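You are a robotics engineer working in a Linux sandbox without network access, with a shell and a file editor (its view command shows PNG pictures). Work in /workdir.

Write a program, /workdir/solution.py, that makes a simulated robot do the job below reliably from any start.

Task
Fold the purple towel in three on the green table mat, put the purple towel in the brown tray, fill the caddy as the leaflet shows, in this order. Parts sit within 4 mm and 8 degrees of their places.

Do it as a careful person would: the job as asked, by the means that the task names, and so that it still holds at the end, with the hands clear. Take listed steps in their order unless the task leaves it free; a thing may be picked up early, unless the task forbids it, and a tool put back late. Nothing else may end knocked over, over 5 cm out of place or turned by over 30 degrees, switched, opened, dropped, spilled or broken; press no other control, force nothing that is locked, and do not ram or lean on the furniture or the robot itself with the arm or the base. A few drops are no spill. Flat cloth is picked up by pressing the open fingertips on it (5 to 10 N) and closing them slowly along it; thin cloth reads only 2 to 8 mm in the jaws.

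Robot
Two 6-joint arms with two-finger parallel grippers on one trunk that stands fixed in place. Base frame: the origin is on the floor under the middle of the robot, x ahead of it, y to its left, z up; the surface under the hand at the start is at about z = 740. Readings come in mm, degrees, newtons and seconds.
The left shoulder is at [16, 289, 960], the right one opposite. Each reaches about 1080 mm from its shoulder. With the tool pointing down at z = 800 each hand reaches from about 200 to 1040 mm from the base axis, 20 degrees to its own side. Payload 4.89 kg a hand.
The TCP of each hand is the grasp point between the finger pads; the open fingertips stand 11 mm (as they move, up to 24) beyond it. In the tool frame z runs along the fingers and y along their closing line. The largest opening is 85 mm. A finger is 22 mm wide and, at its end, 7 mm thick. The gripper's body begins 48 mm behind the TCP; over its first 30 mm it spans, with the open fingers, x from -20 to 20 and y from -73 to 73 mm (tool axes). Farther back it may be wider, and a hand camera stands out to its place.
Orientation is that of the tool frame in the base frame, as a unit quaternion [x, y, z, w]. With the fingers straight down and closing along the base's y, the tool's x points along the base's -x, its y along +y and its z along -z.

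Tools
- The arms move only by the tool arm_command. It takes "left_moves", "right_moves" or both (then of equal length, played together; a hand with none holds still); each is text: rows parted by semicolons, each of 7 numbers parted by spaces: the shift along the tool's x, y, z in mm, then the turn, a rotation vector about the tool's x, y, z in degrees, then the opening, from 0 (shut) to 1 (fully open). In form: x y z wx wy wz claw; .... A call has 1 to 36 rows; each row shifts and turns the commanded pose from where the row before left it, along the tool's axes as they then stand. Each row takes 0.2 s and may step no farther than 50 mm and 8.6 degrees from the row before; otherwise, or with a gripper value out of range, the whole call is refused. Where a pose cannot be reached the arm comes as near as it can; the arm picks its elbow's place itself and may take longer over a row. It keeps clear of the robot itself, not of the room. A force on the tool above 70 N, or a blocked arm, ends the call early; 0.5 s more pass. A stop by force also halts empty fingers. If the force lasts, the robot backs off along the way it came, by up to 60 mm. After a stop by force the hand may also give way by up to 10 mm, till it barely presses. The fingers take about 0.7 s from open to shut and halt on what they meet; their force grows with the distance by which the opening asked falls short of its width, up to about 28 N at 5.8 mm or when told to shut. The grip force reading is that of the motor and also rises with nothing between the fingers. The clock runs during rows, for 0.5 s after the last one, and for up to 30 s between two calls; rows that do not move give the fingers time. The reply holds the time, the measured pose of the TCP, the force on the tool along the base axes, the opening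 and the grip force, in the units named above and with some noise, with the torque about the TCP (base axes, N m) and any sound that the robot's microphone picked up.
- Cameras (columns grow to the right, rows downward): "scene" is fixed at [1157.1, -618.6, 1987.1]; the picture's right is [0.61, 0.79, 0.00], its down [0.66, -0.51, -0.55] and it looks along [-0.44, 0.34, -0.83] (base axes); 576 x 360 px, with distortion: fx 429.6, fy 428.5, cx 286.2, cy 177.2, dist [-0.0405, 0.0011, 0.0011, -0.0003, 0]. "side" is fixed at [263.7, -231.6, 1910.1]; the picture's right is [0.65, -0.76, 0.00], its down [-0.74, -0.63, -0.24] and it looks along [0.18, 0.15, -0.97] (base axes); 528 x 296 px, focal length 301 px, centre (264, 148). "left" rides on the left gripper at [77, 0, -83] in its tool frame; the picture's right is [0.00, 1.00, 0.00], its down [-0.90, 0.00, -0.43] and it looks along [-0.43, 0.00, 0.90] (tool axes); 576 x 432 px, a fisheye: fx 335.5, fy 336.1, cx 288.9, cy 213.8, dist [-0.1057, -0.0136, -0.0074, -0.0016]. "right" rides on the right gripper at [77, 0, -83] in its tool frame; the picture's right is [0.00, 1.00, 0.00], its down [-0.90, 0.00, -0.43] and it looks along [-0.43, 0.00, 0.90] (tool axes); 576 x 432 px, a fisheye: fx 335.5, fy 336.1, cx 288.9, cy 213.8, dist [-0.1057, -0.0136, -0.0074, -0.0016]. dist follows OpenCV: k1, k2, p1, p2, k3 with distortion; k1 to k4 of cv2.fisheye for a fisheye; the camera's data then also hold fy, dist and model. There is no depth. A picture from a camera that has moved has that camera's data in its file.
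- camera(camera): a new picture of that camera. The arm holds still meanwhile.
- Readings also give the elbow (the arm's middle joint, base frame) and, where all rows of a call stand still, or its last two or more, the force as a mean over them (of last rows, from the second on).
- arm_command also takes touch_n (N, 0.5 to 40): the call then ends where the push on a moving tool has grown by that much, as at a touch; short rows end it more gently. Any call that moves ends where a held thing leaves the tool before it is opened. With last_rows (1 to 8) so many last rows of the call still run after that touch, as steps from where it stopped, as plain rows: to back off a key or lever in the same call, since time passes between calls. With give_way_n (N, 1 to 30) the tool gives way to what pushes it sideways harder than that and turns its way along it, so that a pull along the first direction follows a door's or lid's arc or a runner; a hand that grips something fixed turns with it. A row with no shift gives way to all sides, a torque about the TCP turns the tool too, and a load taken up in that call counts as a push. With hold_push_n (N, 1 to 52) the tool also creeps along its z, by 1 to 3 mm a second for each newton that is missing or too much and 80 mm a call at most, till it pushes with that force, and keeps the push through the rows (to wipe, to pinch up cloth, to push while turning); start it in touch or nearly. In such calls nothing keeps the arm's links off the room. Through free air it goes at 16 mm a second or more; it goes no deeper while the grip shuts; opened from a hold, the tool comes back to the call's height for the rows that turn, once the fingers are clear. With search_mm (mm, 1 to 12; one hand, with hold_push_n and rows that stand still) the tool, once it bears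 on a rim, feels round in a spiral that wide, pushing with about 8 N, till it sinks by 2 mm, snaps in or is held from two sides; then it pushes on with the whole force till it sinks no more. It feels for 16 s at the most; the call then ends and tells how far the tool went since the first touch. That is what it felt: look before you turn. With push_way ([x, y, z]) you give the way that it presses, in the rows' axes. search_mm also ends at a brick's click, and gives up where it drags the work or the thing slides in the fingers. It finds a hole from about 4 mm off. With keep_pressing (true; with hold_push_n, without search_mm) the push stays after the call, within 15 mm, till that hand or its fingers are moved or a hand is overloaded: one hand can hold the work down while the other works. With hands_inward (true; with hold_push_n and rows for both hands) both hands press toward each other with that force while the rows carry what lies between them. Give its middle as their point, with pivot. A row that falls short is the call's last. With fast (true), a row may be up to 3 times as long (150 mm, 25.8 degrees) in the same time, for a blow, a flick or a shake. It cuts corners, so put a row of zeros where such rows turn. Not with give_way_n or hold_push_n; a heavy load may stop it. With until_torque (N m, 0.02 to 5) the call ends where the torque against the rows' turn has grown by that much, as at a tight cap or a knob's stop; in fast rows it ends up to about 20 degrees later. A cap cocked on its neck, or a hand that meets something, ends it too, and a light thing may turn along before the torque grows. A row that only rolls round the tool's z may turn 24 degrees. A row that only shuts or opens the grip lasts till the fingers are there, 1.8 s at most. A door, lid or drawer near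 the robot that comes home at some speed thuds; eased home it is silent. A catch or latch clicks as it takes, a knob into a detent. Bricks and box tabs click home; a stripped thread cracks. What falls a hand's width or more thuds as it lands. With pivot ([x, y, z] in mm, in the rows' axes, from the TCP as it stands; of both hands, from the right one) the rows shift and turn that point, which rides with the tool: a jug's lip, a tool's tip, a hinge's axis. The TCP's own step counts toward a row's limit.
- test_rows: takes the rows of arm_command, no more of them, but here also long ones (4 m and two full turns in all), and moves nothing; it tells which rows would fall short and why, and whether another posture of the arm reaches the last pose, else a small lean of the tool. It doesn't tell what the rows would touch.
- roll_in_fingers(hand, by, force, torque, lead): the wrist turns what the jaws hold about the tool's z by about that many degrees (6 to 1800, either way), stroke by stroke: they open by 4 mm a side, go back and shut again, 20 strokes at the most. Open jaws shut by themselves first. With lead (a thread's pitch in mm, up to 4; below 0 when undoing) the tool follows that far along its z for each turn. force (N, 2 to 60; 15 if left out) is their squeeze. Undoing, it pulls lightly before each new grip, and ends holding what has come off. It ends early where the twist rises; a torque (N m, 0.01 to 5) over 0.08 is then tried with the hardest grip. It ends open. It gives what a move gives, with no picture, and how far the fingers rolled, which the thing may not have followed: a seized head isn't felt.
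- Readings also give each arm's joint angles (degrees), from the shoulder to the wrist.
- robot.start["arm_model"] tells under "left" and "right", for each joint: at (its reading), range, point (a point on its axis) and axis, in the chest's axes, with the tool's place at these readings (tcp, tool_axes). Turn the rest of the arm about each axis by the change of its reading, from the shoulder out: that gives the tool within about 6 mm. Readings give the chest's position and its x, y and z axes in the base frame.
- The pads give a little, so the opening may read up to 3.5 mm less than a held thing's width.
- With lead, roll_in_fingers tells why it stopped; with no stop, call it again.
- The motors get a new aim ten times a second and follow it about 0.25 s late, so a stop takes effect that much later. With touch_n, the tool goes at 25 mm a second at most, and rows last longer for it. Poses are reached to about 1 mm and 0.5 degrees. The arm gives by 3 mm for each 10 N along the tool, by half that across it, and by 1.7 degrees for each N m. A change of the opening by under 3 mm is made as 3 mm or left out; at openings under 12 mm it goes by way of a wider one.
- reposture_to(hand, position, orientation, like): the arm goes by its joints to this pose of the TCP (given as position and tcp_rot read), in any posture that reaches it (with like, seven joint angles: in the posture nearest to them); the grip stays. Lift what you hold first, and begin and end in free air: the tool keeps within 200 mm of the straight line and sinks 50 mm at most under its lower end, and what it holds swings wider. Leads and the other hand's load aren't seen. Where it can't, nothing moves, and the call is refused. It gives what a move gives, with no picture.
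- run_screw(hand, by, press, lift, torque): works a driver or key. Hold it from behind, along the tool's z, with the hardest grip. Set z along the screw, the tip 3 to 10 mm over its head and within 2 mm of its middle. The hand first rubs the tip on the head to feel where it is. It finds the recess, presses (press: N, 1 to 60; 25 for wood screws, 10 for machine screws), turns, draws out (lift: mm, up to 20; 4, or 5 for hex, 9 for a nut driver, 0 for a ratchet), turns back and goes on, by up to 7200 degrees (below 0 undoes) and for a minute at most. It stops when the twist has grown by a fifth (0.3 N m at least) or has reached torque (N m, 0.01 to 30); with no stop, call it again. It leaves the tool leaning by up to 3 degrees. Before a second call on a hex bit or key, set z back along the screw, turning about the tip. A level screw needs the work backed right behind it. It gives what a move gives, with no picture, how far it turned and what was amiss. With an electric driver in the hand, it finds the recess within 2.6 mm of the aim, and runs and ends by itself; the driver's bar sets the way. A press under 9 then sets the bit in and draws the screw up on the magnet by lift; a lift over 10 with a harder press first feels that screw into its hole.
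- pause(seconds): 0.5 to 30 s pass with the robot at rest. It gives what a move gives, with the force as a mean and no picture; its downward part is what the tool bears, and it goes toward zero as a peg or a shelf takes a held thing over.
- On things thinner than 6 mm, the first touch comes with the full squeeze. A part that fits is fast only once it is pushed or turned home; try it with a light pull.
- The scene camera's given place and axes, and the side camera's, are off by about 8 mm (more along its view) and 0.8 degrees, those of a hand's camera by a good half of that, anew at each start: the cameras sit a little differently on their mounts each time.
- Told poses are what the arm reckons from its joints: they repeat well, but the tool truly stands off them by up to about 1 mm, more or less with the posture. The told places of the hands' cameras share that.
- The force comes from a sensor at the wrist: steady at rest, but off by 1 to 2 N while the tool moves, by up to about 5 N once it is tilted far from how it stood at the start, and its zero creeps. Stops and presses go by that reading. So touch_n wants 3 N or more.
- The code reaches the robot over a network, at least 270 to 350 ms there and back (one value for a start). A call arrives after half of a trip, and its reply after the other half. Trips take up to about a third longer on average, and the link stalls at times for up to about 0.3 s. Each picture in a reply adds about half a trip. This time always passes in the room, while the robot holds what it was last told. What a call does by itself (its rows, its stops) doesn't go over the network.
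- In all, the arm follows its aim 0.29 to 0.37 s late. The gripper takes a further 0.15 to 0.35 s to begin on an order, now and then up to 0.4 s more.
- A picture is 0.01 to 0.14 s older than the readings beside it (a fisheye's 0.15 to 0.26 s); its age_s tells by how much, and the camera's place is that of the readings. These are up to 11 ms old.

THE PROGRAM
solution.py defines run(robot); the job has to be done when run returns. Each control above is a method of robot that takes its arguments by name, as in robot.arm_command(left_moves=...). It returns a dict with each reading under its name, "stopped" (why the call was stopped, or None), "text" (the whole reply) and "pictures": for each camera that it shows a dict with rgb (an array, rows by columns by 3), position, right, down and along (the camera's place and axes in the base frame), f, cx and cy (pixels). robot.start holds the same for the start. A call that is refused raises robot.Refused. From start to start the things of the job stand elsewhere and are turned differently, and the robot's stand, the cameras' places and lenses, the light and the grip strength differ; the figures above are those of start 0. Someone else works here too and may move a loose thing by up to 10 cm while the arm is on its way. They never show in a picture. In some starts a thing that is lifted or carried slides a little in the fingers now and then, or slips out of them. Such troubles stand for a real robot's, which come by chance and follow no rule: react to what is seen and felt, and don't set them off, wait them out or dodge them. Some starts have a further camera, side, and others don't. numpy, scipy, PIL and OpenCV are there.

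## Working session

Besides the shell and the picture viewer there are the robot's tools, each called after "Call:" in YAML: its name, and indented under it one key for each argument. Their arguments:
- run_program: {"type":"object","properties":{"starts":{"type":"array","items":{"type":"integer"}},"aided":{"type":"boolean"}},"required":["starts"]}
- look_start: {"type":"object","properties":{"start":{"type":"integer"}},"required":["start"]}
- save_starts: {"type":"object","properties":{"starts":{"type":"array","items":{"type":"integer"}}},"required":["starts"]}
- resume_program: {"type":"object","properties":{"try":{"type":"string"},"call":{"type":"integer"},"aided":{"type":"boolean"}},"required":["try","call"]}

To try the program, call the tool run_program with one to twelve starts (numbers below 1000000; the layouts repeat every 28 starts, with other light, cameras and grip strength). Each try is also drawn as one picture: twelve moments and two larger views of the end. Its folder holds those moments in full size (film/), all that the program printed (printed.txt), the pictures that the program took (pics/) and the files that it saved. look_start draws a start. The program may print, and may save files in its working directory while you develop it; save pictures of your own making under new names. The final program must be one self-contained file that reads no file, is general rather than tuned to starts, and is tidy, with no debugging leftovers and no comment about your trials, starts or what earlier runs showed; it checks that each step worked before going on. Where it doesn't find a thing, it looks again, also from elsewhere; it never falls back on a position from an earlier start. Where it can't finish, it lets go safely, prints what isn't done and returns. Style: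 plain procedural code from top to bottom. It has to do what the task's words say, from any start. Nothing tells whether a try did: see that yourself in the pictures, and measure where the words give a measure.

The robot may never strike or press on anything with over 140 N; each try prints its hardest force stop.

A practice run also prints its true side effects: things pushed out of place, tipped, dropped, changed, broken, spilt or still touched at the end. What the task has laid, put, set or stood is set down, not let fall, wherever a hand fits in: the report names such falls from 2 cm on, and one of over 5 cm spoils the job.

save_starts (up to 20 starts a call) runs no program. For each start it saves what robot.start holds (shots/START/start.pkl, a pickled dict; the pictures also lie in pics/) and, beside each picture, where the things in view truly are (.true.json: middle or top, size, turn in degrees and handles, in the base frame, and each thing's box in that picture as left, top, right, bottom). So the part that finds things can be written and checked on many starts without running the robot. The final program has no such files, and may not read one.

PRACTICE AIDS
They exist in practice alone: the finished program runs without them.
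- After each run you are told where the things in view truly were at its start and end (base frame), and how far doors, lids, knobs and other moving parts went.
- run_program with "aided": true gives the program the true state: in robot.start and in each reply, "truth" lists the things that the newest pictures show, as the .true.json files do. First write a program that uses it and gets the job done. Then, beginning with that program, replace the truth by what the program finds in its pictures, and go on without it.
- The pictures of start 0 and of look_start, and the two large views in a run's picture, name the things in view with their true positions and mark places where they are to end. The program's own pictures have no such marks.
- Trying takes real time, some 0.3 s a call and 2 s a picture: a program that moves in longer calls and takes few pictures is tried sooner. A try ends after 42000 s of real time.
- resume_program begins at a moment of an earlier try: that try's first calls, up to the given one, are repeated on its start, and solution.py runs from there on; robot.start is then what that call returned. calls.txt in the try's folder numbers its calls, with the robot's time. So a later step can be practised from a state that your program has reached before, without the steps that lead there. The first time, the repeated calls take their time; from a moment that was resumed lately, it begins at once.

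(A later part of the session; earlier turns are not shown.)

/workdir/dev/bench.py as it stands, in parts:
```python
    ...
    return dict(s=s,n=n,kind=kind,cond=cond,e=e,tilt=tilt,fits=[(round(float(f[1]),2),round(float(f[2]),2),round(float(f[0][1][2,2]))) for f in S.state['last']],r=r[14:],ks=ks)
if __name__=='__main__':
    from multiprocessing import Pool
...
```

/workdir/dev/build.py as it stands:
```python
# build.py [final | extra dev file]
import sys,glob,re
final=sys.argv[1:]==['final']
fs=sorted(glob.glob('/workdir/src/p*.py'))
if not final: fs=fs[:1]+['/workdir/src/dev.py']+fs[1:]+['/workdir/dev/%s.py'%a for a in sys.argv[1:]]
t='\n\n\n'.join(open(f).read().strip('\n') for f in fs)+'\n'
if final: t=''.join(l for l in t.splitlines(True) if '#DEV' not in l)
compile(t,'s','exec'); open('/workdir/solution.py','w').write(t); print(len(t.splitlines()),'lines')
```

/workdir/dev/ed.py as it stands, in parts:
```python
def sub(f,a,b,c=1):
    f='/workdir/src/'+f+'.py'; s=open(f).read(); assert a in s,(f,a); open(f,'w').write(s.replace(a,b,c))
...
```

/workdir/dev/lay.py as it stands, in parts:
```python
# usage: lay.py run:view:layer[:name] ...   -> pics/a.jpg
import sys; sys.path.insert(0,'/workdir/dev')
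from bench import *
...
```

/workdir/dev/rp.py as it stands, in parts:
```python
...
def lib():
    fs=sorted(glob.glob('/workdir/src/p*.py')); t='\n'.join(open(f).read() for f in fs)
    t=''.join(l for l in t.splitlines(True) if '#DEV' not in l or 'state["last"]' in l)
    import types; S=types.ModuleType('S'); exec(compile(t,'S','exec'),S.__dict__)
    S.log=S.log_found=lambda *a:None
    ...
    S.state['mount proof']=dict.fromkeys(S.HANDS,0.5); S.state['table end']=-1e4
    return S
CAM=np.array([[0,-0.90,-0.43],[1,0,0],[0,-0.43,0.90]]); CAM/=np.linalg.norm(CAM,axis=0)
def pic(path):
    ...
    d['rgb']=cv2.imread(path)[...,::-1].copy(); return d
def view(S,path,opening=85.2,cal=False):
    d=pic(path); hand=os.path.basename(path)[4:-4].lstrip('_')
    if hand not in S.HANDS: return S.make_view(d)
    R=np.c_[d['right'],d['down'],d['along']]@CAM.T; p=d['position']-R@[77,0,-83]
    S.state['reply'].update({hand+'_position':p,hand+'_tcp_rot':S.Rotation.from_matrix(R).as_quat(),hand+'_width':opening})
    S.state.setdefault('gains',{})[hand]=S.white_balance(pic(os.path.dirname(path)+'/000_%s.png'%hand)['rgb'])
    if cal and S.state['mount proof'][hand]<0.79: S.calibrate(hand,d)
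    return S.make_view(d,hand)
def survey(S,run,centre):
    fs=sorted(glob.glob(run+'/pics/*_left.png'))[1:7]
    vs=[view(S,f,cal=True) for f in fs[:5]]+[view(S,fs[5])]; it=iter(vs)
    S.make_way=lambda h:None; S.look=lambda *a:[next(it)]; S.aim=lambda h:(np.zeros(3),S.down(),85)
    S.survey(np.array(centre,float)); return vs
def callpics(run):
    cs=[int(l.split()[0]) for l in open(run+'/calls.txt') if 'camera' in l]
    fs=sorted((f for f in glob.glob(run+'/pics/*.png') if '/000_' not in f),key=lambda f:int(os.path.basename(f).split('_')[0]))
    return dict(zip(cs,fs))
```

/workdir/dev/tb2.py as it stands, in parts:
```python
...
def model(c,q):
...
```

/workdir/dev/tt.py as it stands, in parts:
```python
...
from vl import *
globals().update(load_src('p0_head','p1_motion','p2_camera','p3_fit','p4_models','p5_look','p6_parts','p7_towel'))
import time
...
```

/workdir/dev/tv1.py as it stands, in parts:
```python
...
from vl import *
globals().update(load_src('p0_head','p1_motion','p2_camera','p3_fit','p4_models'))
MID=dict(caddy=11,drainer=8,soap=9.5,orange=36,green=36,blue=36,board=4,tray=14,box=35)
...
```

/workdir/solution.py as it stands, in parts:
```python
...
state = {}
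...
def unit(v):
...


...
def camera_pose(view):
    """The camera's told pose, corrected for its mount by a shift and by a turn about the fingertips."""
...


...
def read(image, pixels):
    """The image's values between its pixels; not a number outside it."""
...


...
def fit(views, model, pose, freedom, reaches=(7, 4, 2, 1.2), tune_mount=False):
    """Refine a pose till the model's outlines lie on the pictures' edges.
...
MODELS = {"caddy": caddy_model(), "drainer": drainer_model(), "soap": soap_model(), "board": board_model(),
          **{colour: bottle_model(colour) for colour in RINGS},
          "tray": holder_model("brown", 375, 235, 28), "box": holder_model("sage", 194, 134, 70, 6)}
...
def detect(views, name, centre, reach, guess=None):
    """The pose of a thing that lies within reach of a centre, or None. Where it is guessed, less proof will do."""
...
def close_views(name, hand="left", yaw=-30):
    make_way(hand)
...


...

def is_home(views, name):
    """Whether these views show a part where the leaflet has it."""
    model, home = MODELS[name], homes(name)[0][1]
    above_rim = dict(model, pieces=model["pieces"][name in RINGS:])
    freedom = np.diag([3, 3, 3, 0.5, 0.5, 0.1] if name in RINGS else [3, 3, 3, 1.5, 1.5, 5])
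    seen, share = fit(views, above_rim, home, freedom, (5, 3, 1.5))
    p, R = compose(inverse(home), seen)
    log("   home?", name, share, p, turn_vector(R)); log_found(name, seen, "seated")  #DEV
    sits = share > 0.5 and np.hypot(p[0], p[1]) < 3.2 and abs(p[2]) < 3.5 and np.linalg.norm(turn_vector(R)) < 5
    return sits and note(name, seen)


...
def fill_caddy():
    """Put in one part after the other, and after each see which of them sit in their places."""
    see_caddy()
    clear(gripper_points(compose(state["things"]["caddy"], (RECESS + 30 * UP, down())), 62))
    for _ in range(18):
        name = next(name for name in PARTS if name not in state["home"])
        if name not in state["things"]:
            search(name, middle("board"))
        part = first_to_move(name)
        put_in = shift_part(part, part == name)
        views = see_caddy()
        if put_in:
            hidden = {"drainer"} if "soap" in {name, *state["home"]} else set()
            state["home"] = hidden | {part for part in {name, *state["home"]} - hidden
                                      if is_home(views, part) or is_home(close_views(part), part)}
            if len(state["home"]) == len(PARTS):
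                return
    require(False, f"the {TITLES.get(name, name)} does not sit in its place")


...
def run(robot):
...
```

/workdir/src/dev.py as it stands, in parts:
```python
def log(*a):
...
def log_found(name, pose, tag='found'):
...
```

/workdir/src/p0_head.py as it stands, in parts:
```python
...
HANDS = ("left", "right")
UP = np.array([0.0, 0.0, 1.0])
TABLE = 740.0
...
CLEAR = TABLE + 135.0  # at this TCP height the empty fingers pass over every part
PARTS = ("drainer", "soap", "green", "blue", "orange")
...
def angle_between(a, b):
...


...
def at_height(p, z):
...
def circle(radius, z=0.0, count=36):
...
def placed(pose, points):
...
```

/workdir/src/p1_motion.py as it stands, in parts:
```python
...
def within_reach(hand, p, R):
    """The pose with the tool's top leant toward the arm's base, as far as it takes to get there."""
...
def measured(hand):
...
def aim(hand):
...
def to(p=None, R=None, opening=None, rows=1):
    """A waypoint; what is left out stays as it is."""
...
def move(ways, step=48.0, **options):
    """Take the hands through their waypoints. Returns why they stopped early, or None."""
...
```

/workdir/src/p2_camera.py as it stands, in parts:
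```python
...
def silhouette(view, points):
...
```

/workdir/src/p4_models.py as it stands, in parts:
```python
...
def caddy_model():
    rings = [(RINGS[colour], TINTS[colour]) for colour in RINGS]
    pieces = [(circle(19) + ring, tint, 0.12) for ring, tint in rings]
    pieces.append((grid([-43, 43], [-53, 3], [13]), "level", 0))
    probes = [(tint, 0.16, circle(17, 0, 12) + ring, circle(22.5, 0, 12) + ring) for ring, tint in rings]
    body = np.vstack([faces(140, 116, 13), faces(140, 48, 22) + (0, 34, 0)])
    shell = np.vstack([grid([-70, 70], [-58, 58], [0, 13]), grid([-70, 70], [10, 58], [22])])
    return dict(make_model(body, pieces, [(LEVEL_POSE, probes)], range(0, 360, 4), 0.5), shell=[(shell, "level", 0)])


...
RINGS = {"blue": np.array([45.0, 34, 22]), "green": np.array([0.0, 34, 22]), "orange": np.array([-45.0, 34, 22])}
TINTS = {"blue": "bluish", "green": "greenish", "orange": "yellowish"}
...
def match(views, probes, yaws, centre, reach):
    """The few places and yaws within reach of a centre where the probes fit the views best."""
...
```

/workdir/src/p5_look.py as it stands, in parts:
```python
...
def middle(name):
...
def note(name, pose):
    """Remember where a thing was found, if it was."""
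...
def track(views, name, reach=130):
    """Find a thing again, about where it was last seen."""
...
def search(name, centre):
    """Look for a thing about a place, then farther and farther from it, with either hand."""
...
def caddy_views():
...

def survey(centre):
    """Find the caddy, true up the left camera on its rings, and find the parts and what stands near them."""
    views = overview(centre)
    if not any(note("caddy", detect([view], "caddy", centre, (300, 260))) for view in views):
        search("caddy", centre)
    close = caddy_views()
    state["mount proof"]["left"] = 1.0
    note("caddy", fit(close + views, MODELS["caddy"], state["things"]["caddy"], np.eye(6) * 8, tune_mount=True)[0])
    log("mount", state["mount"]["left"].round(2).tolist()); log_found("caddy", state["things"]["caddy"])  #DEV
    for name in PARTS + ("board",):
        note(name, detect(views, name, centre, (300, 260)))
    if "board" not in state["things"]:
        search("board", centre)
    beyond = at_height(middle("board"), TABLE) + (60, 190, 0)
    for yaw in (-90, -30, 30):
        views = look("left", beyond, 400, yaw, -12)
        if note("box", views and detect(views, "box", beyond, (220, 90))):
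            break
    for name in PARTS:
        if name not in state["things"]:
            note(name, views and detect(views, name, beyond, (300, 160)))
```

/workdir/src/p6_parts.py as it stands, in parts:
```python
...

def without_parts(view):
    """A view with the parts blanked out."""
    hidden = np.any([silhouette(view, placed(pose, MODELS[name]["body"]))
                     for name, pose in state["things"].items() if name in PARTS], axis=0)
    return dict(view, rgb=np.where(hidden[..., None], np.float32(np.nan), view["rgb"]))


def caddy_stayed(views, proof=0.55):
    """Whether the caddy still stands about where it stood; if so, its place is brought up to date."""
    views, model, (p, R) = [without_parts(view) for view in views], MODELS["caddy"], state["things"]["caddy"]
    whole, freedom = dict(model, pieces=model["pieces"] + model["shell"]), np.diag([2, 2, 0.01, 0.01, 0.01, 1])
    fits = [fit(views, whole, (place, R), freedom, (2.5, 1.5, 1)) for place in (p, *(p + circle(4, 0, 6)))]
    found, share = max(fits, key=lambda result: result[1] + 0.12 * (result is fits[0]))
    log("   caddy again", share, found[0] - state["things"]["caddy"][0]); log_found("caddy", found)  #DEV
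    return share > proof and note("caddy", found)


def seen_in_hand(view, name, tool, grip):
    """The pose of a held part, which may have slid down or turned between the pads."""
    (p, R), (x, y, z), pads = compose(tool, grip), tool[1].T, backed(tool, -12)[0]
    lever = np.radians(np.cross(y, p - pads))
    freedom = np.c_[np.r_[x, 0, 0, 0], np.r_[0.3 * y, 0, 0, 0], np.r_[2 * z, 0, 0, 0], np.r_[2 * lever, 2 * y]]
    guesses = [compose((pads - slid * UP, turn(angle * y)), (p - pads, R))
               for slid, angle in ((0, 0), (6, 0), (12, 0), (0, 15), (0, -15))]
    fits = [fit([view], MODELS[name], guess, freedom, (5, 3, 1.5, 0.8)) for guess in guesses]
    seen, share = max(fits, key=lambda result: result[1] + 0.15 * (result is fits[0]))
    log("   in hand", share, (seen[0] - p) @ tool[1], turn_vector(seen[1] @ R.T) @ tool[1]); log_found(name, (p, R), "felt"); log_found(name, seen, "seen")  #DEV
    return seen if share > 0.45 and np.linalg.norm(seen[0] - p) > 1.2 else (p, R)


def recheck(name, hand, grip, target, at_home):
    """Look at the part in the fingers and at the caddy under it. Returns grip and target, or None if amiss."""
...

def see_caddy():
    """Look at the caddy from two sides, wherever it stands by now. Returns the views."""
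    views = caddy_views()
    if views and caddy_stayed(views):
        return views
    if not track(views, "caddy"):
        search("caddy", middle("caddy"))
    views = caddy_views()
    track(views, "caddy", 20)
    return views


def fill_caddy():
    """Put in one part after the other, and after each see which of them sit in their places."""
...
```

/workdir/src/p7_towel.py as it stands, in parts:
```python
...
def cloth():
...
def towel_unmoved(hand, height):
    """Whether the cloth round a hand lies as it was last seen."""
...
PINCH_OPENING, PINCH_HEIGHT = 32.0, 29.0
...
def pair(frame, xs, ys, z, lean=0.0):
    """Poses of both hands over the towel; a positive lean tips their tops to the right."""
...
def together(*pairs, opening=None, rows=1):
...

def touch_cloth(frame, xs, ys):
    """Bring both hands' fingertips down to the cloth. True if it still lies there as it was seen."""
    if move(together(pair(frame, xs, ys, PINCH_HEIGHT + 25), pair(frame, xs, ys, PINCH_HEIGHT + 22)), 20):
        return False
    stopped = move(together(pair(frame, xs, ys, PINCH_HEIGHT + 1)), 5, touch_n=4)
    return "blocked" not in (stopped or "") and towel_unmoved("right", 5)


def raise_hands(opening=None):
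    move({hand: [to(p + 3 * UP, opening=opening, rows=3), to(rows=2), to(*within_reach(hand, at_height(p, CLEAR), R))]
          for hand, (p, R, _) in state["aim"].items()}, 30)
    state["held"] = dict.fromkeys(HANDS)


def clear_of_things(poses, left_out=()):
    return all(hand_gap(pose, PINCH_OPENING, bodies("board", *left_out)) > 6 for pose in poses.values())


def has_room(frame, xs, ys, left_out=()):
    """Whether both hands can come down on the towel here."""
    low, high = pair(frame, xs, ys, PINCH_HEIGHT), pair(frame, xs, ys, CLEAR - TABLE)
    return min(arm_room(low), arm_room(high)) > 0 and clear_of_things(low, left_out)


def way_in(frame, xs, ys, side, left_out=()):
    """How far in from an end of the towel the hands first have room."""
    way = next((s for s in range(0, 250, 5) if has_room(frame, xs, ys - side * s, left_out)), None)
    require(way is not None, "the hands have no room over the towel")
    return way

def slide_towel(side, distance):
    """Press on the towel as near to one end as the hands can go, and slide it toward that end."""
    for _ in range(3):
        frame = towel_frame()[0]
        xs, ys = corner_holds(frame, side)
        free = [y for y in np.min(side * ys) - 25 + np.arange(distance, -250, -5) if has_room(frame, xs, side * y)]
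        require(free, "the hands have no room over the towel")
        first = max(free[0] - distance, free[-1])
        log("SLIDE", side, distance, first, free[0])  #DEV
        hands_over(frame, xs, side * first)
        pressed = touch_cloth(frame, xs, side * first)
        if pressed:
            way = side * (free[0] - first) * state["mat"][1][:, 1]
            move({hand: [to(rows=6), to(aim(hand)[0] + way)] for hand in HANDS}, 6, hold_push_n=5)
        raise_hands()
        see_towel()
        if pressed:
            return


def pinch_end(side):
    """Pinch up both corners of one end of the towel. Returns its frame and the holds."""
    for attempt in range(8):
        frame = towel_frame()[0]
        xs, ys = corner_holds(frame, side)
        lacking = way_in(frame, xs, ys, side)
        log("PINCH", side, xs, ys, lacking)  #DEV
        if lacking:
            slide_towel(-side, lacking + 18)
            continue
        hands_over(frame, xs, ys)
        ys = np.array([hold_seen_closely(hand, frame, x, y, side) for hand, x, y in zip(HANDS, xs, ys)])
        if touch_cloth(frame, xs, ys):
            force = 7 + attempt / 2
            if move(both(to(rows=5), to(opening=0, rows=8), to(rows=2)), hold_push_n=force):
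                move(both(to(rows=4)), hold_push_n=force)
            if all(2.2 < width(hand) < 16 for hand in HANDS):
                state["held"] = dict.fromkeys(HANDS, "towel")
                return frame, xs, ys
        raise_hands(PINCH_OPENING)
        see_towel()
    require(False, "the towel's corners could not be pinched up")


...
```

```bash
cd /workdir && cat > dev/cb.py <<'E'
import sys; sys.path.insert(0,'/workdir/dev')
from rp import *
import warnings,pickle; warnings.simplefilter('ignore'); cv2.setNumThreads(1)
def one(run):
    try:
        S=lib()
        fs=sorted(glob.glob(run+'/pics/*_left.png'),key=lambda f:int(os.path.basename(f).split('_')[0]))[1:]
        # skip towel views by the left camera
        while pic(fs[0])['position'][2]>1170: fs=fs[1:]
        vs=[view(S,f,cal=True) for f in fs[:5]]
        ax=lambda v:(v['position'],S.camera_pose(v)[1])
        c=np.mean([v['position']+ (740-v['position'][2])/d[2]*d for v in vs[:3] for d in [np.c_[v['right'],v['down'],v['along']]@CAM.T@S.unit(np.array([-0.22,0,1]))]],0)+(17,0,0)
        M=S.MODELS['caddy']; out=[]; G=[]
        for v in vs[:3]:
            p=S.detect([v],'caddy',c,(300,260)); L=S.state['last']
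            sh=[S.fit([w],M,p,np.eye(6)*8)[1] for w in vs[:3]] if p else []
            out.append((p and p[0][:2].round().astype(int).tolist(),[round(float(x),2) for x in sh])); G.append((sum(sh),p))
        best=max(G,key=lambda g:g[0])[1]
        if best:
            p,share=S.fit(vs[3:]+vs[:3],M,best,np.eye(6)*8,tune_mount=True); cs=S.fit(vs[3:],M,p,np.eye(6)*8,(1.2,))[1]
        else: share=cs=0
        return run[14:],out,round(share,2),round(cs,2)
    except Exception as e: return run,repr(e)
if __name__=='__main__':
    from multiprocessing import Pool
    seen={}
    for r in sorted(glob.glob('/workdir/runs/0[5-7]*_start*')):
        if len(glob.glob(r+'/pics/*_left.png'))>8 and 'def survey' in open(r+'/solution.py').read() and 'resum' not in open(r+'/calls.txt').read(): seen[int(r.split('start')[1])]=r
    with Pool(2) as P:
        for x in P.imap(one,list(seen.values())): print(*x)
E
time python3 dev/cb.py
```

```text
060_start17 [(None, []), (None, []), (None, [])] 0 0
060_start2 [([711, 136], [0.83, 0.76, 0.19]), (None, []), (None, [])] 0.74 0.57
060_start26 [(None, []), (None, []), (None, [])] 0 0
060_start7 [(None, []), (None, []), (None, [])] 0 0
061_start1135 [([484, 184], [0.78, 0.98, 0.86]), ([483, 185], [0.77, 0.97, 0.86]), ([482, 186], [0.78, 0.98, 0.86])] 0.9 0.95
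069_start1175 [([488, 190], [0.9, 0.98, 0.95]), ([493, 191], [0.9, 0.98, 0.95]), ([493, 195], [0.9, 0.98, 0.95])] 0.94 0.93
061_start1199 [([675, 96], [0.83, 0.96, 0.78]), ([679, 96], [0.83, 0.95, 0.77]), ([679, 98], [0.83, 0.96, 0.78])] 0.91 0.96
061_start1212 [([657, 170], [0.83, 0.98, 0.84]), ([659, 167], [0.81, 0.99, 0.84]), ([662, 169], [0.82, 0.98, 0.84])] 0.91 0.96
061_start1239 [([686, 201], [0.83, 0.98, 0.91]), ([688, 198], [0.8, 0.98, 0.73]), ([691, 200], [0.8, 0.98, 0.73])] 0.93 0.96
061_start1261 [([693, 4], [0.78, 0.8, 0.73]), ([697, 0], [0.94, 0.8, 0.74]), ([702, 3], [0.95, 0.8, 0.74])] 0.89 0.94
061_start1314 [(None, []), (None, []), ([560, 11], [0.97, 0.98, 0.77])] 0.91 0.91
061_start1316 [([589, 119], [0.84, 0.74, 0.44]), ([590, 116], [0.84, 0.75, 0.45]), ([594, 117], [0.84, 0.76, 0.44])] 0.81 0.97
069_start1347 [([624, 24], [0.91, 0.99, 0.82]), ([621, 19], [0.91, 0.99, 0.82]), ([626, 16], [0.87, 0.88, 0.83])] 0.92 0.95
061_start1378 [([716, 125], [0.71, 0.96, 0.82]), ([716, 125], [0.71, 0.96, 0.81]), ([715, 127], [0.77, 0.91, 0.82])] 0.93 0.96
061_start1409 [([623, 47], [0.69, 0.96, 0.69]), ([619, 43], [0.7, 0.96, 0.69]), ([622, 40], [0.78, 0.96, 0.8])] 0.89 0.95
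070_start500002 [([717, 123], [0.73, 0.98, 0.78]), ([715, 125], [0.74, 0.98, 0.78]), ([712, 127], [0.75, 0.98, 0.78])] 0.88 0.95
069_start500004 [([657, 170], [0.82, 0.96, 0.85]), ([658, 168], [0.82, 0.96, 0.85]), ([660, 170], [0.82, 0.96, 0.85])] 0.9 0.95
067_start500039 [([482, 183], [0.87, 0.99, 0.97]), ([484, 186], [0.87, 0.99, 0.96]), ([482, 188], [0.85, 0.99, 0.96])] 0.95 0.94
069_start500075 [([674, 100], [0.78, 1.0, 0.79]), ([672, 95], [0.79, 1.0, 0.77]), ([677, 92], [0.79, 0.85, 0.75])] 0.91 0.96
070_start500008 [([688, 214], [0.83, 0.95, 0.85]), ([693, 210], [0.94, 0.86, 0.89]), ([697, 214], [0.93, 0.86, 0.86])] 0.95 0.96
068_start500012 [(None, []), (None, []), ([647, 152], [0.96, 0.98, 0.8])] 0.92 0.93
070_start500017 [([699, 165], [0.71, 0.99, 0.71]), ([694, 165], [0.58, 0.99, 0.72]), ([694, 163], [0.71, 0.99, 0.79])] 0.89 0.94
070_start500020 [([673, 139], [0.87, 0.87, 0.84]), ([677, 136], [0.83, 0.88, 0.83]), ([680, 139], [0.83, 0.81, 0.86])] 0.9 0.95
069_start1438 [([673, 203], [0.79, 0.98, 0.87]), ([677, 203], [0.79, 0.98, 0.9]), ([678, 207], [0.83, 0.98, 0.8])] 0.93 0.96
069_start500019 [([677, 98], [0.74, 0.93, 0.65]), ([675, 96], [0.75, 0.93, 0.65]), ([679, 93], [0.74, 0.82, 0.66])] 0.86 0.97
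070_start500005 [([625, 45], [0.68, 0.97, 0.7]), ([622, 45], [0.68, 0.97, 0.71]), ([624, 43], [0.69, 0.98, 0.81])] 0.9 0.94
073_start500022 [(None, []), ([559, 8], [0.85, 0.79, 0.79]), ([560, 12], [0.85, 0.79, 0.79])] 0.87 0.94
071_start500028 [([556, 179], [0.9, 0.99, 0.77]), ([559, 180], [0.85, 0.99, 0.76]), ([560, 181], [0.85, 0.91, 0.76])] 0.94 0.99
071_start500031 [([685, 200], [0.83, 0.98, 0.9]), ([688, 196], [0.77, 0.98, 0.9]), ([692, 198], [0.76, 0.98, 0.76])] 0.94 0.99
071_start500056 [([556, 181], [0.94, 0.97, 0.82]), ([557, 179], [0.89, 0.97, 0.77]), ([558, 179], [0.89, 0.86, 0.77])] 0.93 0.97
072_start2016 [([588, 117], [0.99, 0.97, 0.89]), (None, []), ([595, 121], [0.99, 0.97, 0.89])] 0.93 0.9
072_start2045 [([697, 2], [0.77, 0.77, 0.7]), (None, []), ([699, 4], [0.85, 0.77, 0.7])] 0.88 0.95
072_start2074 [([708, 137], [0.72, 0.84, 0.83]), (None, []), (None, [])] 0.86 0.88
072_start2103 [([622, 22], [0.95, 0.96, 0.81]), ([623, 18], [0.86, 0.93, 0.81]), ([628, 18], [0.86, 0.84, 0.83])] 0.93 0.97
072_start2132 [([553, 183], [0.96, 0.94, 0.93]), ([555, 178], [0.87, 0.92, 0.93]), ([559, 178], [0.87, 0.88, 0.92])] 0.95 0.96
073_start2161 [([511, 143], [0.87, 0.87, 0.96]), ([512, 141], [0.88, 0.87, 0.96]), ([513, 141], [0.88, 0.87, 0.96])] 0.89 0.94
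072_start2190 [([712, 122], [0.69, 0.98, 0.91]), ([716, 121], [0.68, 0.98, 0.91]), ([717, 125], [0.68, 0.93, 0.8])] 0.9 0.93
072_start2219 [([689, 198], [0.83, 0.96, 0.75]), ([688, 198], [0.83, 0.96, 0.75]), ([689, 198], [0.83, 0.96, 0.75])] 0.92 0.96
072_start2248 [([659, 169], [0.81, 0.94, 0.88]), ([659, 167], [0.81, 0.94, 0.87]), ([659, 169], [0.81, 0.94, 0.88])] 0.88 0.91
072_start2277 [([621, 44], [0.76, 0.97, 0.8]), ([621, 42], [0.78, 0.98, 0.8]), ([624, 43], [0.77, 0.98, 0.81])] 0.87 0.91
072_start2306 [([675, 210], [0.77, 0.98, 0.87]), ([672, 206], [0.87, 0.99, 0.87]), ([674, 203], [0.88, 0.98, 0.87])] 0.92 0.93
072_start2335 [([673, 186], [0.8, 0.95, 0.92]), ([672, 181], [0.8, 0.96, 0.89]), ([677, 180], [0.8, 0.96, 0.91])] 0.93 0.98
074_start3036 [([687, 215], [0.85, 0.86, 0.8]), ([692, 210], [0.85, 0.87, 0.82]), ([698, 214], [0.81, 0.98, 0.82])] 0.93 0.96
074_start3065 [([634, 138], [0.75, 0.96, 0.76]), ([634, 136], [0.75, 0.96, 0.76]), ([636, 136], [0.75, 0.96, 0.76])] 0.87 0.93
074_start3094 [([499, 182], [0.8, 0.94, 0.87]), ([500, 180], [0.8, 0.94, 0.87]), ([503, 182], [0.8, 0.94, 0.87])] 0.89 0.93
074_start3123 [([484, 184], [0.7, 0.86, 0.84]), ([484, 187], [0.69, 0.87, 0.84]), ([482, 187], [0.69, 0.87, 0.84])] 0.84 0.92
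074_start3152 [(None, []), (None, []), ([646, 152], [0.99, 0.82, 0.81])] 0.91 0.96
074_start3181 [([664, 258], [0.77, 0.96, 0.89]), ([666, 253], [0.73, 0.97, 0.89]), ([671, 254], [0.91, 0.96, 0.89])] 0.94 0.95
074_start3210 [([520, 193], [0.78, 0.91, 0.7]), ([522, 194], [0.78, 0.91, 0.75]), ([521, 197], [0.78, 0.91, 0.72])] 0.87 0.95
074_start3239 [([746, 99], [0.77, 0.92, 0.88]), ([750, 96], [0.97, 0.96, 0.94]), ([753, 100], [0.97, 0.96, 0.94])] 0.95 0.96
075_start3268 [(None, []), (None, []), ([600, 34], [0.98, 0.79, 0.76])] 0.88 0.79
074_start3297 [([693, 168], [0.82, 0.98, 0.87]), ([693, 163], [0.94, 0.98, 0.91]), ([697, 163], [0.94, 0.97, 0.91])] 0.95 0.97
074_start3326 [([631, 234], [0.94, 0.99, 0.87]), ([634, 233], [0.93, 0.99, 0.89]), ([635, 237], [0.92, 0.99, 0.89])] 0.93 0.96
074_start3355 [([675, 99], [0.88, 0.98, 0.85]), ([676, 97], [0.81, 0.98, 0.81]), ([677, 96], [0.81, 0.86, 0.82])] 0.92 0.97
real	0m52.118s
user	1m36.562s
sys	0m2.589s
```

```bash
cd /workdir && cat > dev/cb2.py <<'E'
import sys; sys.path.insert(0,'/workdir/dev')
from rp import *
import warnings,pickle; warnings.simplefilter('ignore'); cv2.setNumThreads(1)
def variants(S):
    rings=[(S.RINGS[c],S.TINTS[c]) for c in S.RINGS]; C=S.circle
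    V={}
    V['old']=[(t,0.16,C(17,0,12)+r,C(22.5,0,12)+r) for r,t in rings]
    V['c30']=[(t,0.3,C(17,0,12)+r,C(22.5,0,12)+r) for r,t in rings]
    V['inner']=[(t,0.16,C(17,0,12)+r,C(k,0,12)+r) for r,t in rings for k in (11,22.5)]
    V['thirds']=[(t,0.16,a+r,b+r) for r,t in rings for a,b in zip(np.split(C(17,0,12),3),np.split(C(22.5,0,12),3))]
    V['thirdsin']=[(t,0.16,a+r,np.vstack([a*22.5/17,a*11/17])+r) for r,t in rings for a in np.split(C(17,0,12),3)]
    return V
def one(run):
    try:
        S=lib()
        fs=sorted(glob.glob(run+'/pics/*_left.png'),key=lambda f:int(os.path.basename(f).split('_')[0]))[1:]
        while pic(fs[0])['position'][2]>1170: fs=fs[1:]
        vs=[view(S,f,cal=True) for f in fs[:5]]
        c=np.mean([v['position']+ (740-v['position'][2])/d[2]*d for v in vs[:3] for d in [np.c_[v['right'],v['down'],v['along']]@CAM.T@S.unit(np.array([-0.22,0,1]))]],0)+(17,0,0)
        M=S.MODELS['caddy']
        G=[p for p in (S.detect([v],'caddy',c,(300,260)) for v in vs[:3]) if p]
        if not G: return None
        best=max(G,key=lambda p:sum(S.fit([w],M,p,np.eye(6)*8)[1] for w in vs[:3]))
        out={}
        for k,pr in variants(S).items():
            out[k]=[]
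            for v in vs:
                P=S.match([v],pr,M['yaws'],S.at_height(c,746),(300,260))
                ok=[i for i,(p,s) in enumerate(P) if np.linalg.norm((p[0]-best[0])[:2])<14 and S.angle_between(p[1][:,0],best[1][:,0])<12]
                false=max([s for i,(p,s) in enumerate(P) if np.linalg.norm((p[0]-best[0])[:2])>25]+[0.0])
                out[k].append((ok[0] if ok else 9,round(float(false),2)))
        return run[14:],out
    except Exception as e: print(run,repr(e))
if __name__=='__main__':
    from multiprocessing import Pool
    seen={}
    for r in sorted(glob.glob('/workdir/runs/0[6-7]*_start*')):
        if len(glob.glob(r+'/pics/*_left.png'))>8 and '/060' not in r: seen[int(r.split('start')[1])]=r
    with Pool(2) as P: R=[x for x in P.map(one,list(seen.values())) if x]
    for k in R[0][1]:
        A=np.array([o[k] for _,o in R]); print(k,'missed per view',(A[...,0]==9).sum(0),'not first',(A[...,0]>0).sum(0),'mean false',A[...,1].mean(0).round(2), [r for (r,_),a in zip(R,A) if (a[:,0]==9).any()])
E
time python3 dev/cb2.py
```

```text
old missed per view [5 7 1 1 0] not first [5 8 1 1 0] mean false [0.74 0.65 0.6  0.63 0.75] ['061_start1314', '068_start500012', '073_start500022', '072_start2016', '072_start2045', '072_start2074', '074_start3152', '075_start3268']
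c30 missed per view [0 1 0 1 0] not first [0 1 0 1 0] mean false [0.24 0.16 0.08 0.02 0.  ] ['075_start3268']
inner missed per view [0 1 0 0 0] not first [0 1 0 0 0] mean false [0.06 0.1  0.   0.31 0.33] ['075_start3268']
thirds missed per view [0 1 0 0 0] not first [0 1 0 0 0] mean false [0.32 0.16 0.05 0.03 0.13] ['075_start3268']
thirdsin missed per view [0 0 0 0 0] not first [0 0 0 0 0] mean false [0.   0.04 0.01 0.   0.01] []
real	5m37.050s
user	9m48.127s
sys	0m2.859s
```

```bash
cd /workdir && python3 - <<'E'
import glob,re
out=[]
for f in sorted(glob.glob('runs/0[3-7]*/log.txt')):
    for l in open(f):
        if "'touch_n': 4" in l and ' l [' in l and ' r [' in l and 'stopped' in l:
            z=[float(m.split()[2]) for m in re.findall(r' [lr] \[([^\]]*)\]',l)]
            out.append((round(max(z)-769,1),f[5:-8]))
out.sort(reverse=True); print(len(out),out[:25])
E
```

```text
150 [(66.1, '036_start5'), (60.6, '036_start5'), (56.4, '036_start5'), (53.7, '036_start5'), (52.5, '036_start5'), (46.3, '036_start5'), (44.0, '036_start5'), (40.2, '036_start5'), (40.1, '036_start5'), (37.0, '036_start5'), (34.8, '036_start5'), (23.6, '036_start14'), (22.6, '036_start14'), (20.7, '036_start13'), (20.5, '036_start17'), (20.4, '036_start17'), (19.3, '036_start201'), (17.7, '036_start201'), (17.4, '075_start3268'), (17.2, '036_start5'), (17.1, '036_start14'), (16.7, '036_start17'), (16.6, '036_start14'), (16.3, '036_start22'), (16.3, '036_start17')]
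```

```bash
cd /workdir && python3 - <<'E'
import glob,re
out=[]
for f in sorted(glob.glob('runs/0[3-7]*/log.txt')):
    if f[5:8]<='036': continue
    for l in open(f):
        if "'touch_n': 4" in l and ' l [' in l and ' r [' in l and 'stopped' in l:
            z=[float(m.split()[2]) for m in re.findall(r' [lr] \[([^\]]*)\]',l)]
            out.append((round(max(z)-769,1),f[5:-8]))
out.sort(reverse=True); print(len(out),out[:25])
E
grep -m3 "'touch_n': 4" runs/036_start5/log.txt | cut -c1-250
```

```text
68 [(17.4, '075_start3268'), (9.6, '038_start27'), (8.5, '038_start13'), (5.5, '039_start16'), (5.0, '038_start1'), (4.7, '059_start23'), (4.6, '058_start17'), (4.6, '058_start17'), (4.6, '038_start26'), (4.5, '038_start17'), (4.4, '058_start27'), (4.4, '058_start17'), (4.4, '039_start21'), (4.3, '058_start27'), (4.3, '058_start27'), (4.3, '058_start27'), (4.2, '057_start27'), (4.2, '039_start10'), (4.1, '058_start27'), (3.8, '038_start11'), (3.7, '055_start27'), (3.7, '038_start27'), (3.7, '038_start26'), (3.6, '039_start8'), (3.2, '075_start3268')]
   t=12.4 l [ 269.2 -413.5  818.3] e [ 3.   3.1 48.3] F [-0.1  0.1  0.1] w 33.7 r [ 511.2 -407.   786.7] e [-0.  -0.3 16.7] F [0.  0.  0.4] w 34.3 {'touch_n': 4} out of reach ['left hand out of reach, approached as far as the arm can: row 17 (row 17:
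   t=32.8 l [ 265.5 -405.6  809.1] e [-3.3  7.7 40.7] F [0.2 0.1 0.1] w 45.2 r [ 511.4 -399.6  805. ] e [-7.3  5.1 36.6] F [-0.3 -0.4 -0.1] w 45.2 {'touch_n': 4} stopped in row 2 (left hand): the arm was blocked (arm near the other arm); the commande
   t=52.2 l [ 268.5 -412.8  808.6] e [ 0.2 -8.2 42.5] F [ 0.  -0.1 -0.2] w 57.8 r [ 518.9 -404.4  803.5] e [-3.1  0.3 37.4] F [ 0.  -0.3  0. ] w 57.8 {'touch_n': 4} out of reach ['left hand out of reach, approached as far as the arm can: row 1 (row 1
```

```bash
cd /workdir && cp -r src /tmp/src_bak_074 && cat dev/ed.py && python3 - <<'E'
import sys; sys.path.insert(0,'dev')
from ed import *
sub('p4_models','''    probes = [(tint, 0.16, circle(17, 0, 12) + ring, circle(22.5, 0, 12) + ring) for ring, tint in rings]
''','''    probes = [(tint, 0.16, ring + 17 * arc, ring + np.vstack([11 * arc, 22.5 * arc]))
              for ring, tint in rings for arc in np.split(circle(1, 0, 12), 3)]
''')
sub('p6_parts','''def see_caddy():
    """Look at the caddy from two sides, wherever it stands by now. Returns the views."""
    views = caddy_views()
    if views and caddy_stayed(views):
        return views
    if not track(views, "caddy"):
        search("caddy", middle("caddy"))
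    views = caddy_views()
    track(views, "caddy", 20)
    return views


''','')
sub('p6_parts','''def without_parts(view):
    """A view with the parts blanked out."""
    hidden = np.any([silhouette(view, placed(pose, MODELS[name]["body"]))
                     for name, pose in state["things"].items() if name in PARTS], axis=0)
    return dict(view, rgb=np.where(hidden[..., None], np.float32(np.nan), view["rgb"]))


def caddy_stayed(views, proof=0.55):
    """Whether the caddy still stands about where it stood; if so, its place is brought up to date."""
    views, model, (p, R) = [without_parts(view) for view in views], MODELS["caddy"], state["things"]["caddy"]
    whole, freedom = dict(model, pieces=model["pieces"] + model["shell"]), np.diag([2, 2, 0.01, 0.01, 0.01, 1])
    fits = [fit(views, whole, (place, R), freedom, (2.5, 1.5, 1)) for place in (p, *(p + circle(4, 0, 6)))]
    found, share = max(fits, key=lambda result: result[1] + 0.12 * (result is fits[0]))
    log("   caddy again", share, found[0] - state["things"]["caddy"][0]); log_found("caddy", found)  #DEV
    return share > proof and note("caddy", found)


''','')
sub('p5_look','''def survey(centre):
''','''def without_parts(view):
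    """A view with the parts blanked out."""
    hidden = np.any([silhouette(view, placed(pose, MODELS[name]["body"]))
                     for name, pose in state["things"].items() if name in PARTS], axis=0)
    return dict(view, rgb=np.where(hidden[..., None], np.float32(np.nan), view["rgb"]))


def caddy_stayed(views, proof=0.55):
    """Whether the caddy still stands about where it stood; if so, its place is brought up to date."""
    views, model, (p, R) = [without_parts(view) for view in views], MODELS["caddy"], state["things"]["caddy"]
    whole, freedom = dict(model, pieces=model["pieces"] + model["shell"]), np.diag([2, 2, 0.01, 0.01, 0.01, 1])
    fits = [fit(views, whole, (place, R), freedom, (2.5, 1.5, 1)) for place in (p, *(p + circle(4, 0, 6)))]
    found, share = max(fits, key=lambda result: result[1] + 0.12 * (result is fits[0]))
    log("   caddy again", share, found[0] - state["things"]["caddy"][0]); log_found("caddy", found)  #DEV
    return share > proof and note("caddy", found)


def see_caddy():
    """Look at the caddy from two sides, wherever it stands by now. Returns the views."""
    views = caddy_views()
    if views and caddy_stayed(views):
        return views
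    if not track(views, "caddy"):
        search("caddy", middle("caddy"))
    views = caddy_views()
    track(views, "caddy", 20)
    return views


def survey(centre):
''')
sub('p5_look','''    close = caddy_views()
''','''    close = see_caddy()
''')
sub('p7_towel','''def touch_cloth(frame, xs, ys):
    """Bring both hands' fingertips down to the cloth. True if it still lies there as it was seen."""
    if move(together(pair(frame, xs, ys, PINCH_HEIGHT + 25), pair(frame, xs, ys, PINCH_HEIGHT + 22)), 20):
        return False
    stopped = move(together(pair(frame, xs, ys, PINCH_HEIGHT + 1)), 5, touch_n=4)
    return "blocked" not in (stopped or "") and towel_unmoved("right", 5)


def raise_hands(opening=None):
    move({hand: [to(p + 3 * UP, opening=opening, rows=3), to(rows=2), to(*within_reach(hand, at_height(p, CLEAR), R))]
          for hand, (p, R, _) in state["aim"].items()}, 30)
    state["held"] = dict.fromkeys(HANDS)
''','''def raise_hands(opening=None):
    move({hand: [to(p + 3 * UP, opening=opening, rows=3), to(rows=2), to(*within_reach(hand, at_height(p, CLEAR), R))]
          for hand, (p, R, _) in state["aim"].items()}, 30)
    state["held"] = dict.fromkeys(HANDS)


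def touch_cloth(frame, xs, ys):
    """Bring both hands' fingertips down to the cloth. True if it lies there as it was seen; if not, they rise again.

    Where they meet something above the cloth, the things beside the towel are looked for anew.
    """
    stopped = (move(together(pair(frame, xs, ys, PINCH_HEIGHT + 25), pair(frame, xs, ys, PINCH_HEIGHT + 22)), 20)
               or move(together(pair(frame, xs, ys, PINCH_HEIGHT + 1)), 5, touch_n=4))
    early = min(measured(hand)[0][2] for hand in HANDS) > TABLE + PINCH_HEIGHT + 12
    if not early and "blocked" not in (stopped or "") and towel_unmoved("right", 5):
        return True
    raise_hands()
    if early:
        survey(at_height(middle("board"), TABLE))
    return False
''')
sub('p7_towel','''            move({hand: [to(rows=6), to(aim(hand)[0] + way)] for hand in HANDS}, 6, hold_push_n=5)
        raise_hands()
''','''            move({hand: [to(rows=6), to(aim(hand)[0] + way)] for hand in HANDS}, 6, hold_push_n=5)
            raise_hands()
''')
sub('p7_towel','''                return frame, xs, ys
        raise_hands(PINCH_OPENING)
''','''                return frame, xs, ys
            raise_hands(PINCH_OPENING)
''')
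E
grep -h "home? soap" runs/0[5-7]*/log.txt | tail -40; grep -h "FINAL soap" runs/0[5-7]*/log.txt | tail -40
```

```text
def sub(f,a,b,c=1):
    f='/workdir/src/'+f+'.py'; s=open(f).read(); assert a in s,(f,a); open(f,'w').write(s.replace(a,b,c))
def cut(f,a,b,new):
    f='/workdir/src/'+f+'.py'; s=open(f).read(); i=s.index(a); j=s.index(b,i) if b else len(s); open(f,'w').write(s[:i]+new+s[j:])
   home? soap 0.96 [-0.7  0.3  1.2] [-0.1  0.3  0.3]
   home? soap 0.95 [-0.7  0.3  1.1] [-0.2  0.5  0.3]
   home? soap 0.86 [-0.5  0.   1.5] [ 0.  -0.4  0. ]
   home? soap 0.88 [-0.5  0.3  1.1] [-0.  -0.2  0.4]
   home? soap 0.98 [1.8 0.3 0.3] [-0.1 -0.1 -0.3]
   home? soap 0.98 [ 1.8  0.3 -0. ] [-0.2 -0.4 -0.5]
   home? soap 0.99 [1.8 0.3 0.2] [-0.3 -0.3 -0.4]
   home? soap 0.97 [1.9 0.2 0.1] [-0.2 -0.5 -0.4]
   home? soap 0.99 [0.2 0.2 0.3] [-0.5  0.   0.5]
   home? soap 0.99 [0.3 0.2 0.9] [-0.4 -0.1  0.4]
   home? soap 0.97 [0.3 0.2 0.2] [-0.6 -0.2  0.2]
   home? soap 0.95 [0.5 0.3 0.9] [-0.6  0.2  0.5]
   home? soap 0.89 [-1.4  0.3 -0.1] [-0.1 -0.1  0.4]
   home? soap 0.89 [-1.5  0.4  0.1] [ 0.1 -0.  -0.1]
   home? soap 0.91 [-1.4  0.4 -0.2] [-0.1 -0.   0. ]
   home? soap 0.91 [-1.6  0.4 -0.5] [ 0.  -0.3  0.2]
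   home? soap 0.97 [0.1 0.6 0.5] [ 0.1 -0.5  0. ]
   home? soap 0.98 [0.1 0.6 0.6] [-0.4 -0.7 -0.1]
   home? soap 0.98 [0.2 0.6 0.7] [-0.1 -0.5  0.2]
   home? soap 0.93 [0.1 0.5 0.4] [ 0.2 -0.9  0.1]
   home? soap 0.97 [0.9 0.7 0.4] [-0.1 -0.2  0.2]
   home? soap 0.97 [0.9 0.6 0.2] [ 0.1 -0.2  0.1]
   home? soap 0.93 [0.9 0.8 0.6] [ 0.2 -0.4  0. ]
   home? soap 0.93 [0.8 0.4 0.1] [-0.  -0.3 -0.2]
   home? soap 0.93 [-0.   0.3  0.6] [-0.1  0.3 -0.5]
   home? soap 0.89 [-0.1  0.2  0.2] [ 0.2  0.2 -0.6]
   home? soap 0.9 [0.  0.3 0.5] [ 0.3  0.3 -0.4]
   home? soap 0.91 [-0.   0.3  0.1] [ 0.2  0.5 -0.5]
   home? soap 0.92 [-0.3  0.7  0.8] [ 0.  -0.2 -0.2]
   home? soap 0.88 [-0.2  0.8  0.9] [ 0.1 -0.5 -0.3]
   home? soap 0.86 [-0.4  0.8  0.7] [-0.5 -0.1 -0.1]
   home? soap 0.9 [-0.4  0.9  0.5] [-0.2 -0.4 -0.1]
   home? soap 0.94 [0.8 0.6 0.9] [ 0.   0.4 -0.1]
   home? soap 0.96 [0.8 0.6 0.4] [0.1 0.3 0.1]
   home? soap 0.96 [0.8 0.6 0.1] [-0.   0.2  0.3]
   home? soap 0.95 [0.8 0.7 1. ] [-0.   0.5  0.3]
   home? soap 0.96 [-0.6  1.2  0.7] [-0.2 -0.   0.1]
   home? soap 0.93 [-0.6  1.1  0.1] [0.2 0.4 0.4]
   home? soap 0.99 [-0.9  1.2  0.2] [ 0.2  0.1 -0.1]
   home? soap 0.98 [-0.6  1.1  0.4] [-0.   0.2  0.3]
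FINAL soap [ -0.9 -24.   23. ] tilt 0 0 yaw 0.0
FINAL soap [ -0.4 -23.4  26. ] tilt 6 6 yaw 0.0
FINAL soap [ -0.1 -25.2  23. ] tilt 0 0 yaw 0.0
FINAL soap [ -0.2 -25.1  23. ] tilt 0 0 yaw -1.0
FINAL soap [  0.5 -24.8  23. ] tilt 0 0 yaw 0.0
FINAL soap [ -0. -25.  23.] tilt 0 0 yaw 0.0
FINAL soap [ -0.1 -25.   23. ] tilt 0 0 yaw 1.0
FINAL soap [-237.8 -162.4  -10. ] tilt 0 0 yaw 41.0
FINAL soap [175.7  34.5  -2. ] tilt 0 0 yaw 26.0
FINAL soap [ -74.5 -176.2   -2. ] tilt 0 0 yaw 86.0
FINAL soap [-254.  105.   -2.] tilt 0 0 yaw -37.0
FINAL soap [198.8  -6.2   7. ] tilt 90 0 yaw -49.0
FINAL soap [ 146.6 -205.5  -10. ] tilt 0 0 yaw -43.0
FINAL soap [ -0. -24.  23.] tilt 0 0 yaw 0.0
FINAL soap [-247.    25.5  -10. ] tilt 0 0 yaw -25.0
FINAL soap [199.   -7.2   7. ] tilt 90 0 yaw -49.0
FINAL soap [  0.2 -22.   27. ] tilt 8 8 yaw 0.0
FINAL soap [  0.8 -25.2  23. ] tilt 180 0 yaw 0.0
FINAL soap [138.8  82.2   7. ] tilt 90 0 yaw 51.0
FINAL soap [133.3  89.7   7. ] tilt 90 0 yaw 25.0
FINAL soap [ -0.9 -25.   23. ] tilt 0 0 yaw -1.0
FINAL soap [ -0.2 -26.1  23. ] tilt 0 0 yaw 0.0
FINAL soap [  0.6 -24.7  23. ] tilt 0 0 yaw 1.0
FINAL soap [ -0.6 -24.   23. ] tilt 0 0 yaw 1.0
FINAL soap [ -0.1 -25.2  23. ] tilt 0 0 yaw -1.0
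FINAL soap [  54.5 -210.3   -4. ] tilt 0 0 yaw -62.0
FINAL soap [-254.  105.   -2.] tilt 0 0 yaw -37.0
FINAL soap [  0.4 -24.4  23. ] tilt 0 0 yaw 0.0
FINAL soap [ -0.3 -24.5  23. ] tilt 180 0 yaw 0.0
FINAL soap [  2.1 -25.2  23. ] tilt 0 0 yaw 0.0
FINAL soap [  31.  -143.2    7. ] tilt 90 8 yaw 88.0
FINAL soap [ -0.2 -24.7  23. ] tilt 0 0 yaw 0.0
FINAL soap [ -1.1 -24.   23. ] tilt 0 0 yaw 0.0
FINAL soap [ 152.2 -217.1   -4. ] tilt 0 0 yaw -61.0
FINAL soap [  0.3 -25.2  23. ] tilt 0 0 yaw 0.0
FINAL soap [  1.3 -24.8  23. ] tilt 0 0 yaw 0.0
FINAL soap [ -0.5 -24.7  23. ] tilt 0 0 yaw -1.0
FINAL soap [ -0. -24.  23.] tilt 0 0 yaw 0.0
FINAL soap [  0.3 -24.1  23. ] tilt 0 0 yaw 1.0
FINAL soap [ -0.3 -21.   27. ] tilt 7 7 yaw 1.0
```

```bash
cd /workdir && python3 - <<'E'
import glob,re,numpy as np
D={}
for f in sorted(glob.glob('runs/0[4-7]*/log.txt')):
    for l in open(f):
        m=re.match(r'\s+home\? (\w+) ([\d.]+) \[([^\]]*)\]',l)
        if m and float(m[2])>0.5:
            p=[float(x) for x in m[3].split()]; D.setdefault(m[1],[]).append((round(np.hypot(p[0],p[1]),1),f[5:-8]))
for k,v in D.items(): v.sort(reverse=True); print(k,len(v),[(float(a),b) for a,b in v[:9]])
E
```

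```text
drainer 47 [(1.9, '070_start500005'), (1.5, '059_start19'), (1.3, '067_start500004'), (1.3, '059_start7'), (1.3, '059_start7'), (1.3, '059_start7'), (1.3, '059_start7'), (1.2, '071_start500031'), (1.2, '059_start7')]
soap 108 [(1.9, '070_start500005'), (1.8, '070_start500005'), (1.8, '070_start500005'), (1.8, '070_start500005'), (1.6, '070_start500020'), (1.6, '070_start500020'), (1.5, '075_start3268'), (1.5, '070_start500020'), (1.4, '070_start500020')]
green 81 [(1.3, '075_start3268'), (1.3, '075_start3268'), (1.3, '075_start3268'), (1.3, '059_start5'), (1.3, '059_start5'), (1.2, '071_start500031'), (1.2, '059_start5'), (1.1, '071_start500031'), (1.1, '071_start500031')]
blue 54 [(1.4, '067_start500039'), (1.3, '067_start500039'), (1.3, '059_start5'), (1.2, '075_start3268'), (1.2, '075_start3268'), (1.2, '059_start5'), (1.1, '069_start500075'), (1.1, '069_start1347'), (1.1, '059_start7')]
orange 27 [(1.3, '075_start3268'), (1.2, '059_start23'), (1.2, '059_start17'), (1.1, '069_start1347'), (1.1, '059_start5'), (1.0, '069_start500019'), (1.0, '069_start500004'), (1.0, '059_start7'), (1.0, '059_start1')]
```

```bash
cd /workdir && python3 - <<'E'
import sys; sys.path.insert(0,'dev')
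from ed import *
sub('p6_parts','''def is_home(views, name):
    """Whether these views show a part where the leaflet has it."""''','''def is_home(views, name, slack):
    """Whether these views show a part where the leaflet has it, within that slack to the side."""''')
sub('p6_parts','np.hypot(p[0], p[1]) < 3.2 and','np.hypot(p[0], p[1]) < slack and')
sub('p6_parts','''    for _ in range(18):
        name = next''','''    for attempt in range(18):
        name = next''')
sub('p6_parts','''            hidden = {"drainer"} if "soap" in {name, *state["home"]} else set()
''','''            slack = min(3.2, 2.4 + 0.12 * attempt)
            hidden = {"drainer"} if "soap" in {name, *state["home"]} else set()
''')
sub('p6_parts','if is_home(views, part) or is_home(close_views(part), part)}','if is_home(views, part, slack) or is_home(close_views(part), part, slack)}')
E
python3 dev/build.py && python3 -m pyflakes solution.py | head
```

```text
1722 lines
python3.13: No module named pyflakes
```

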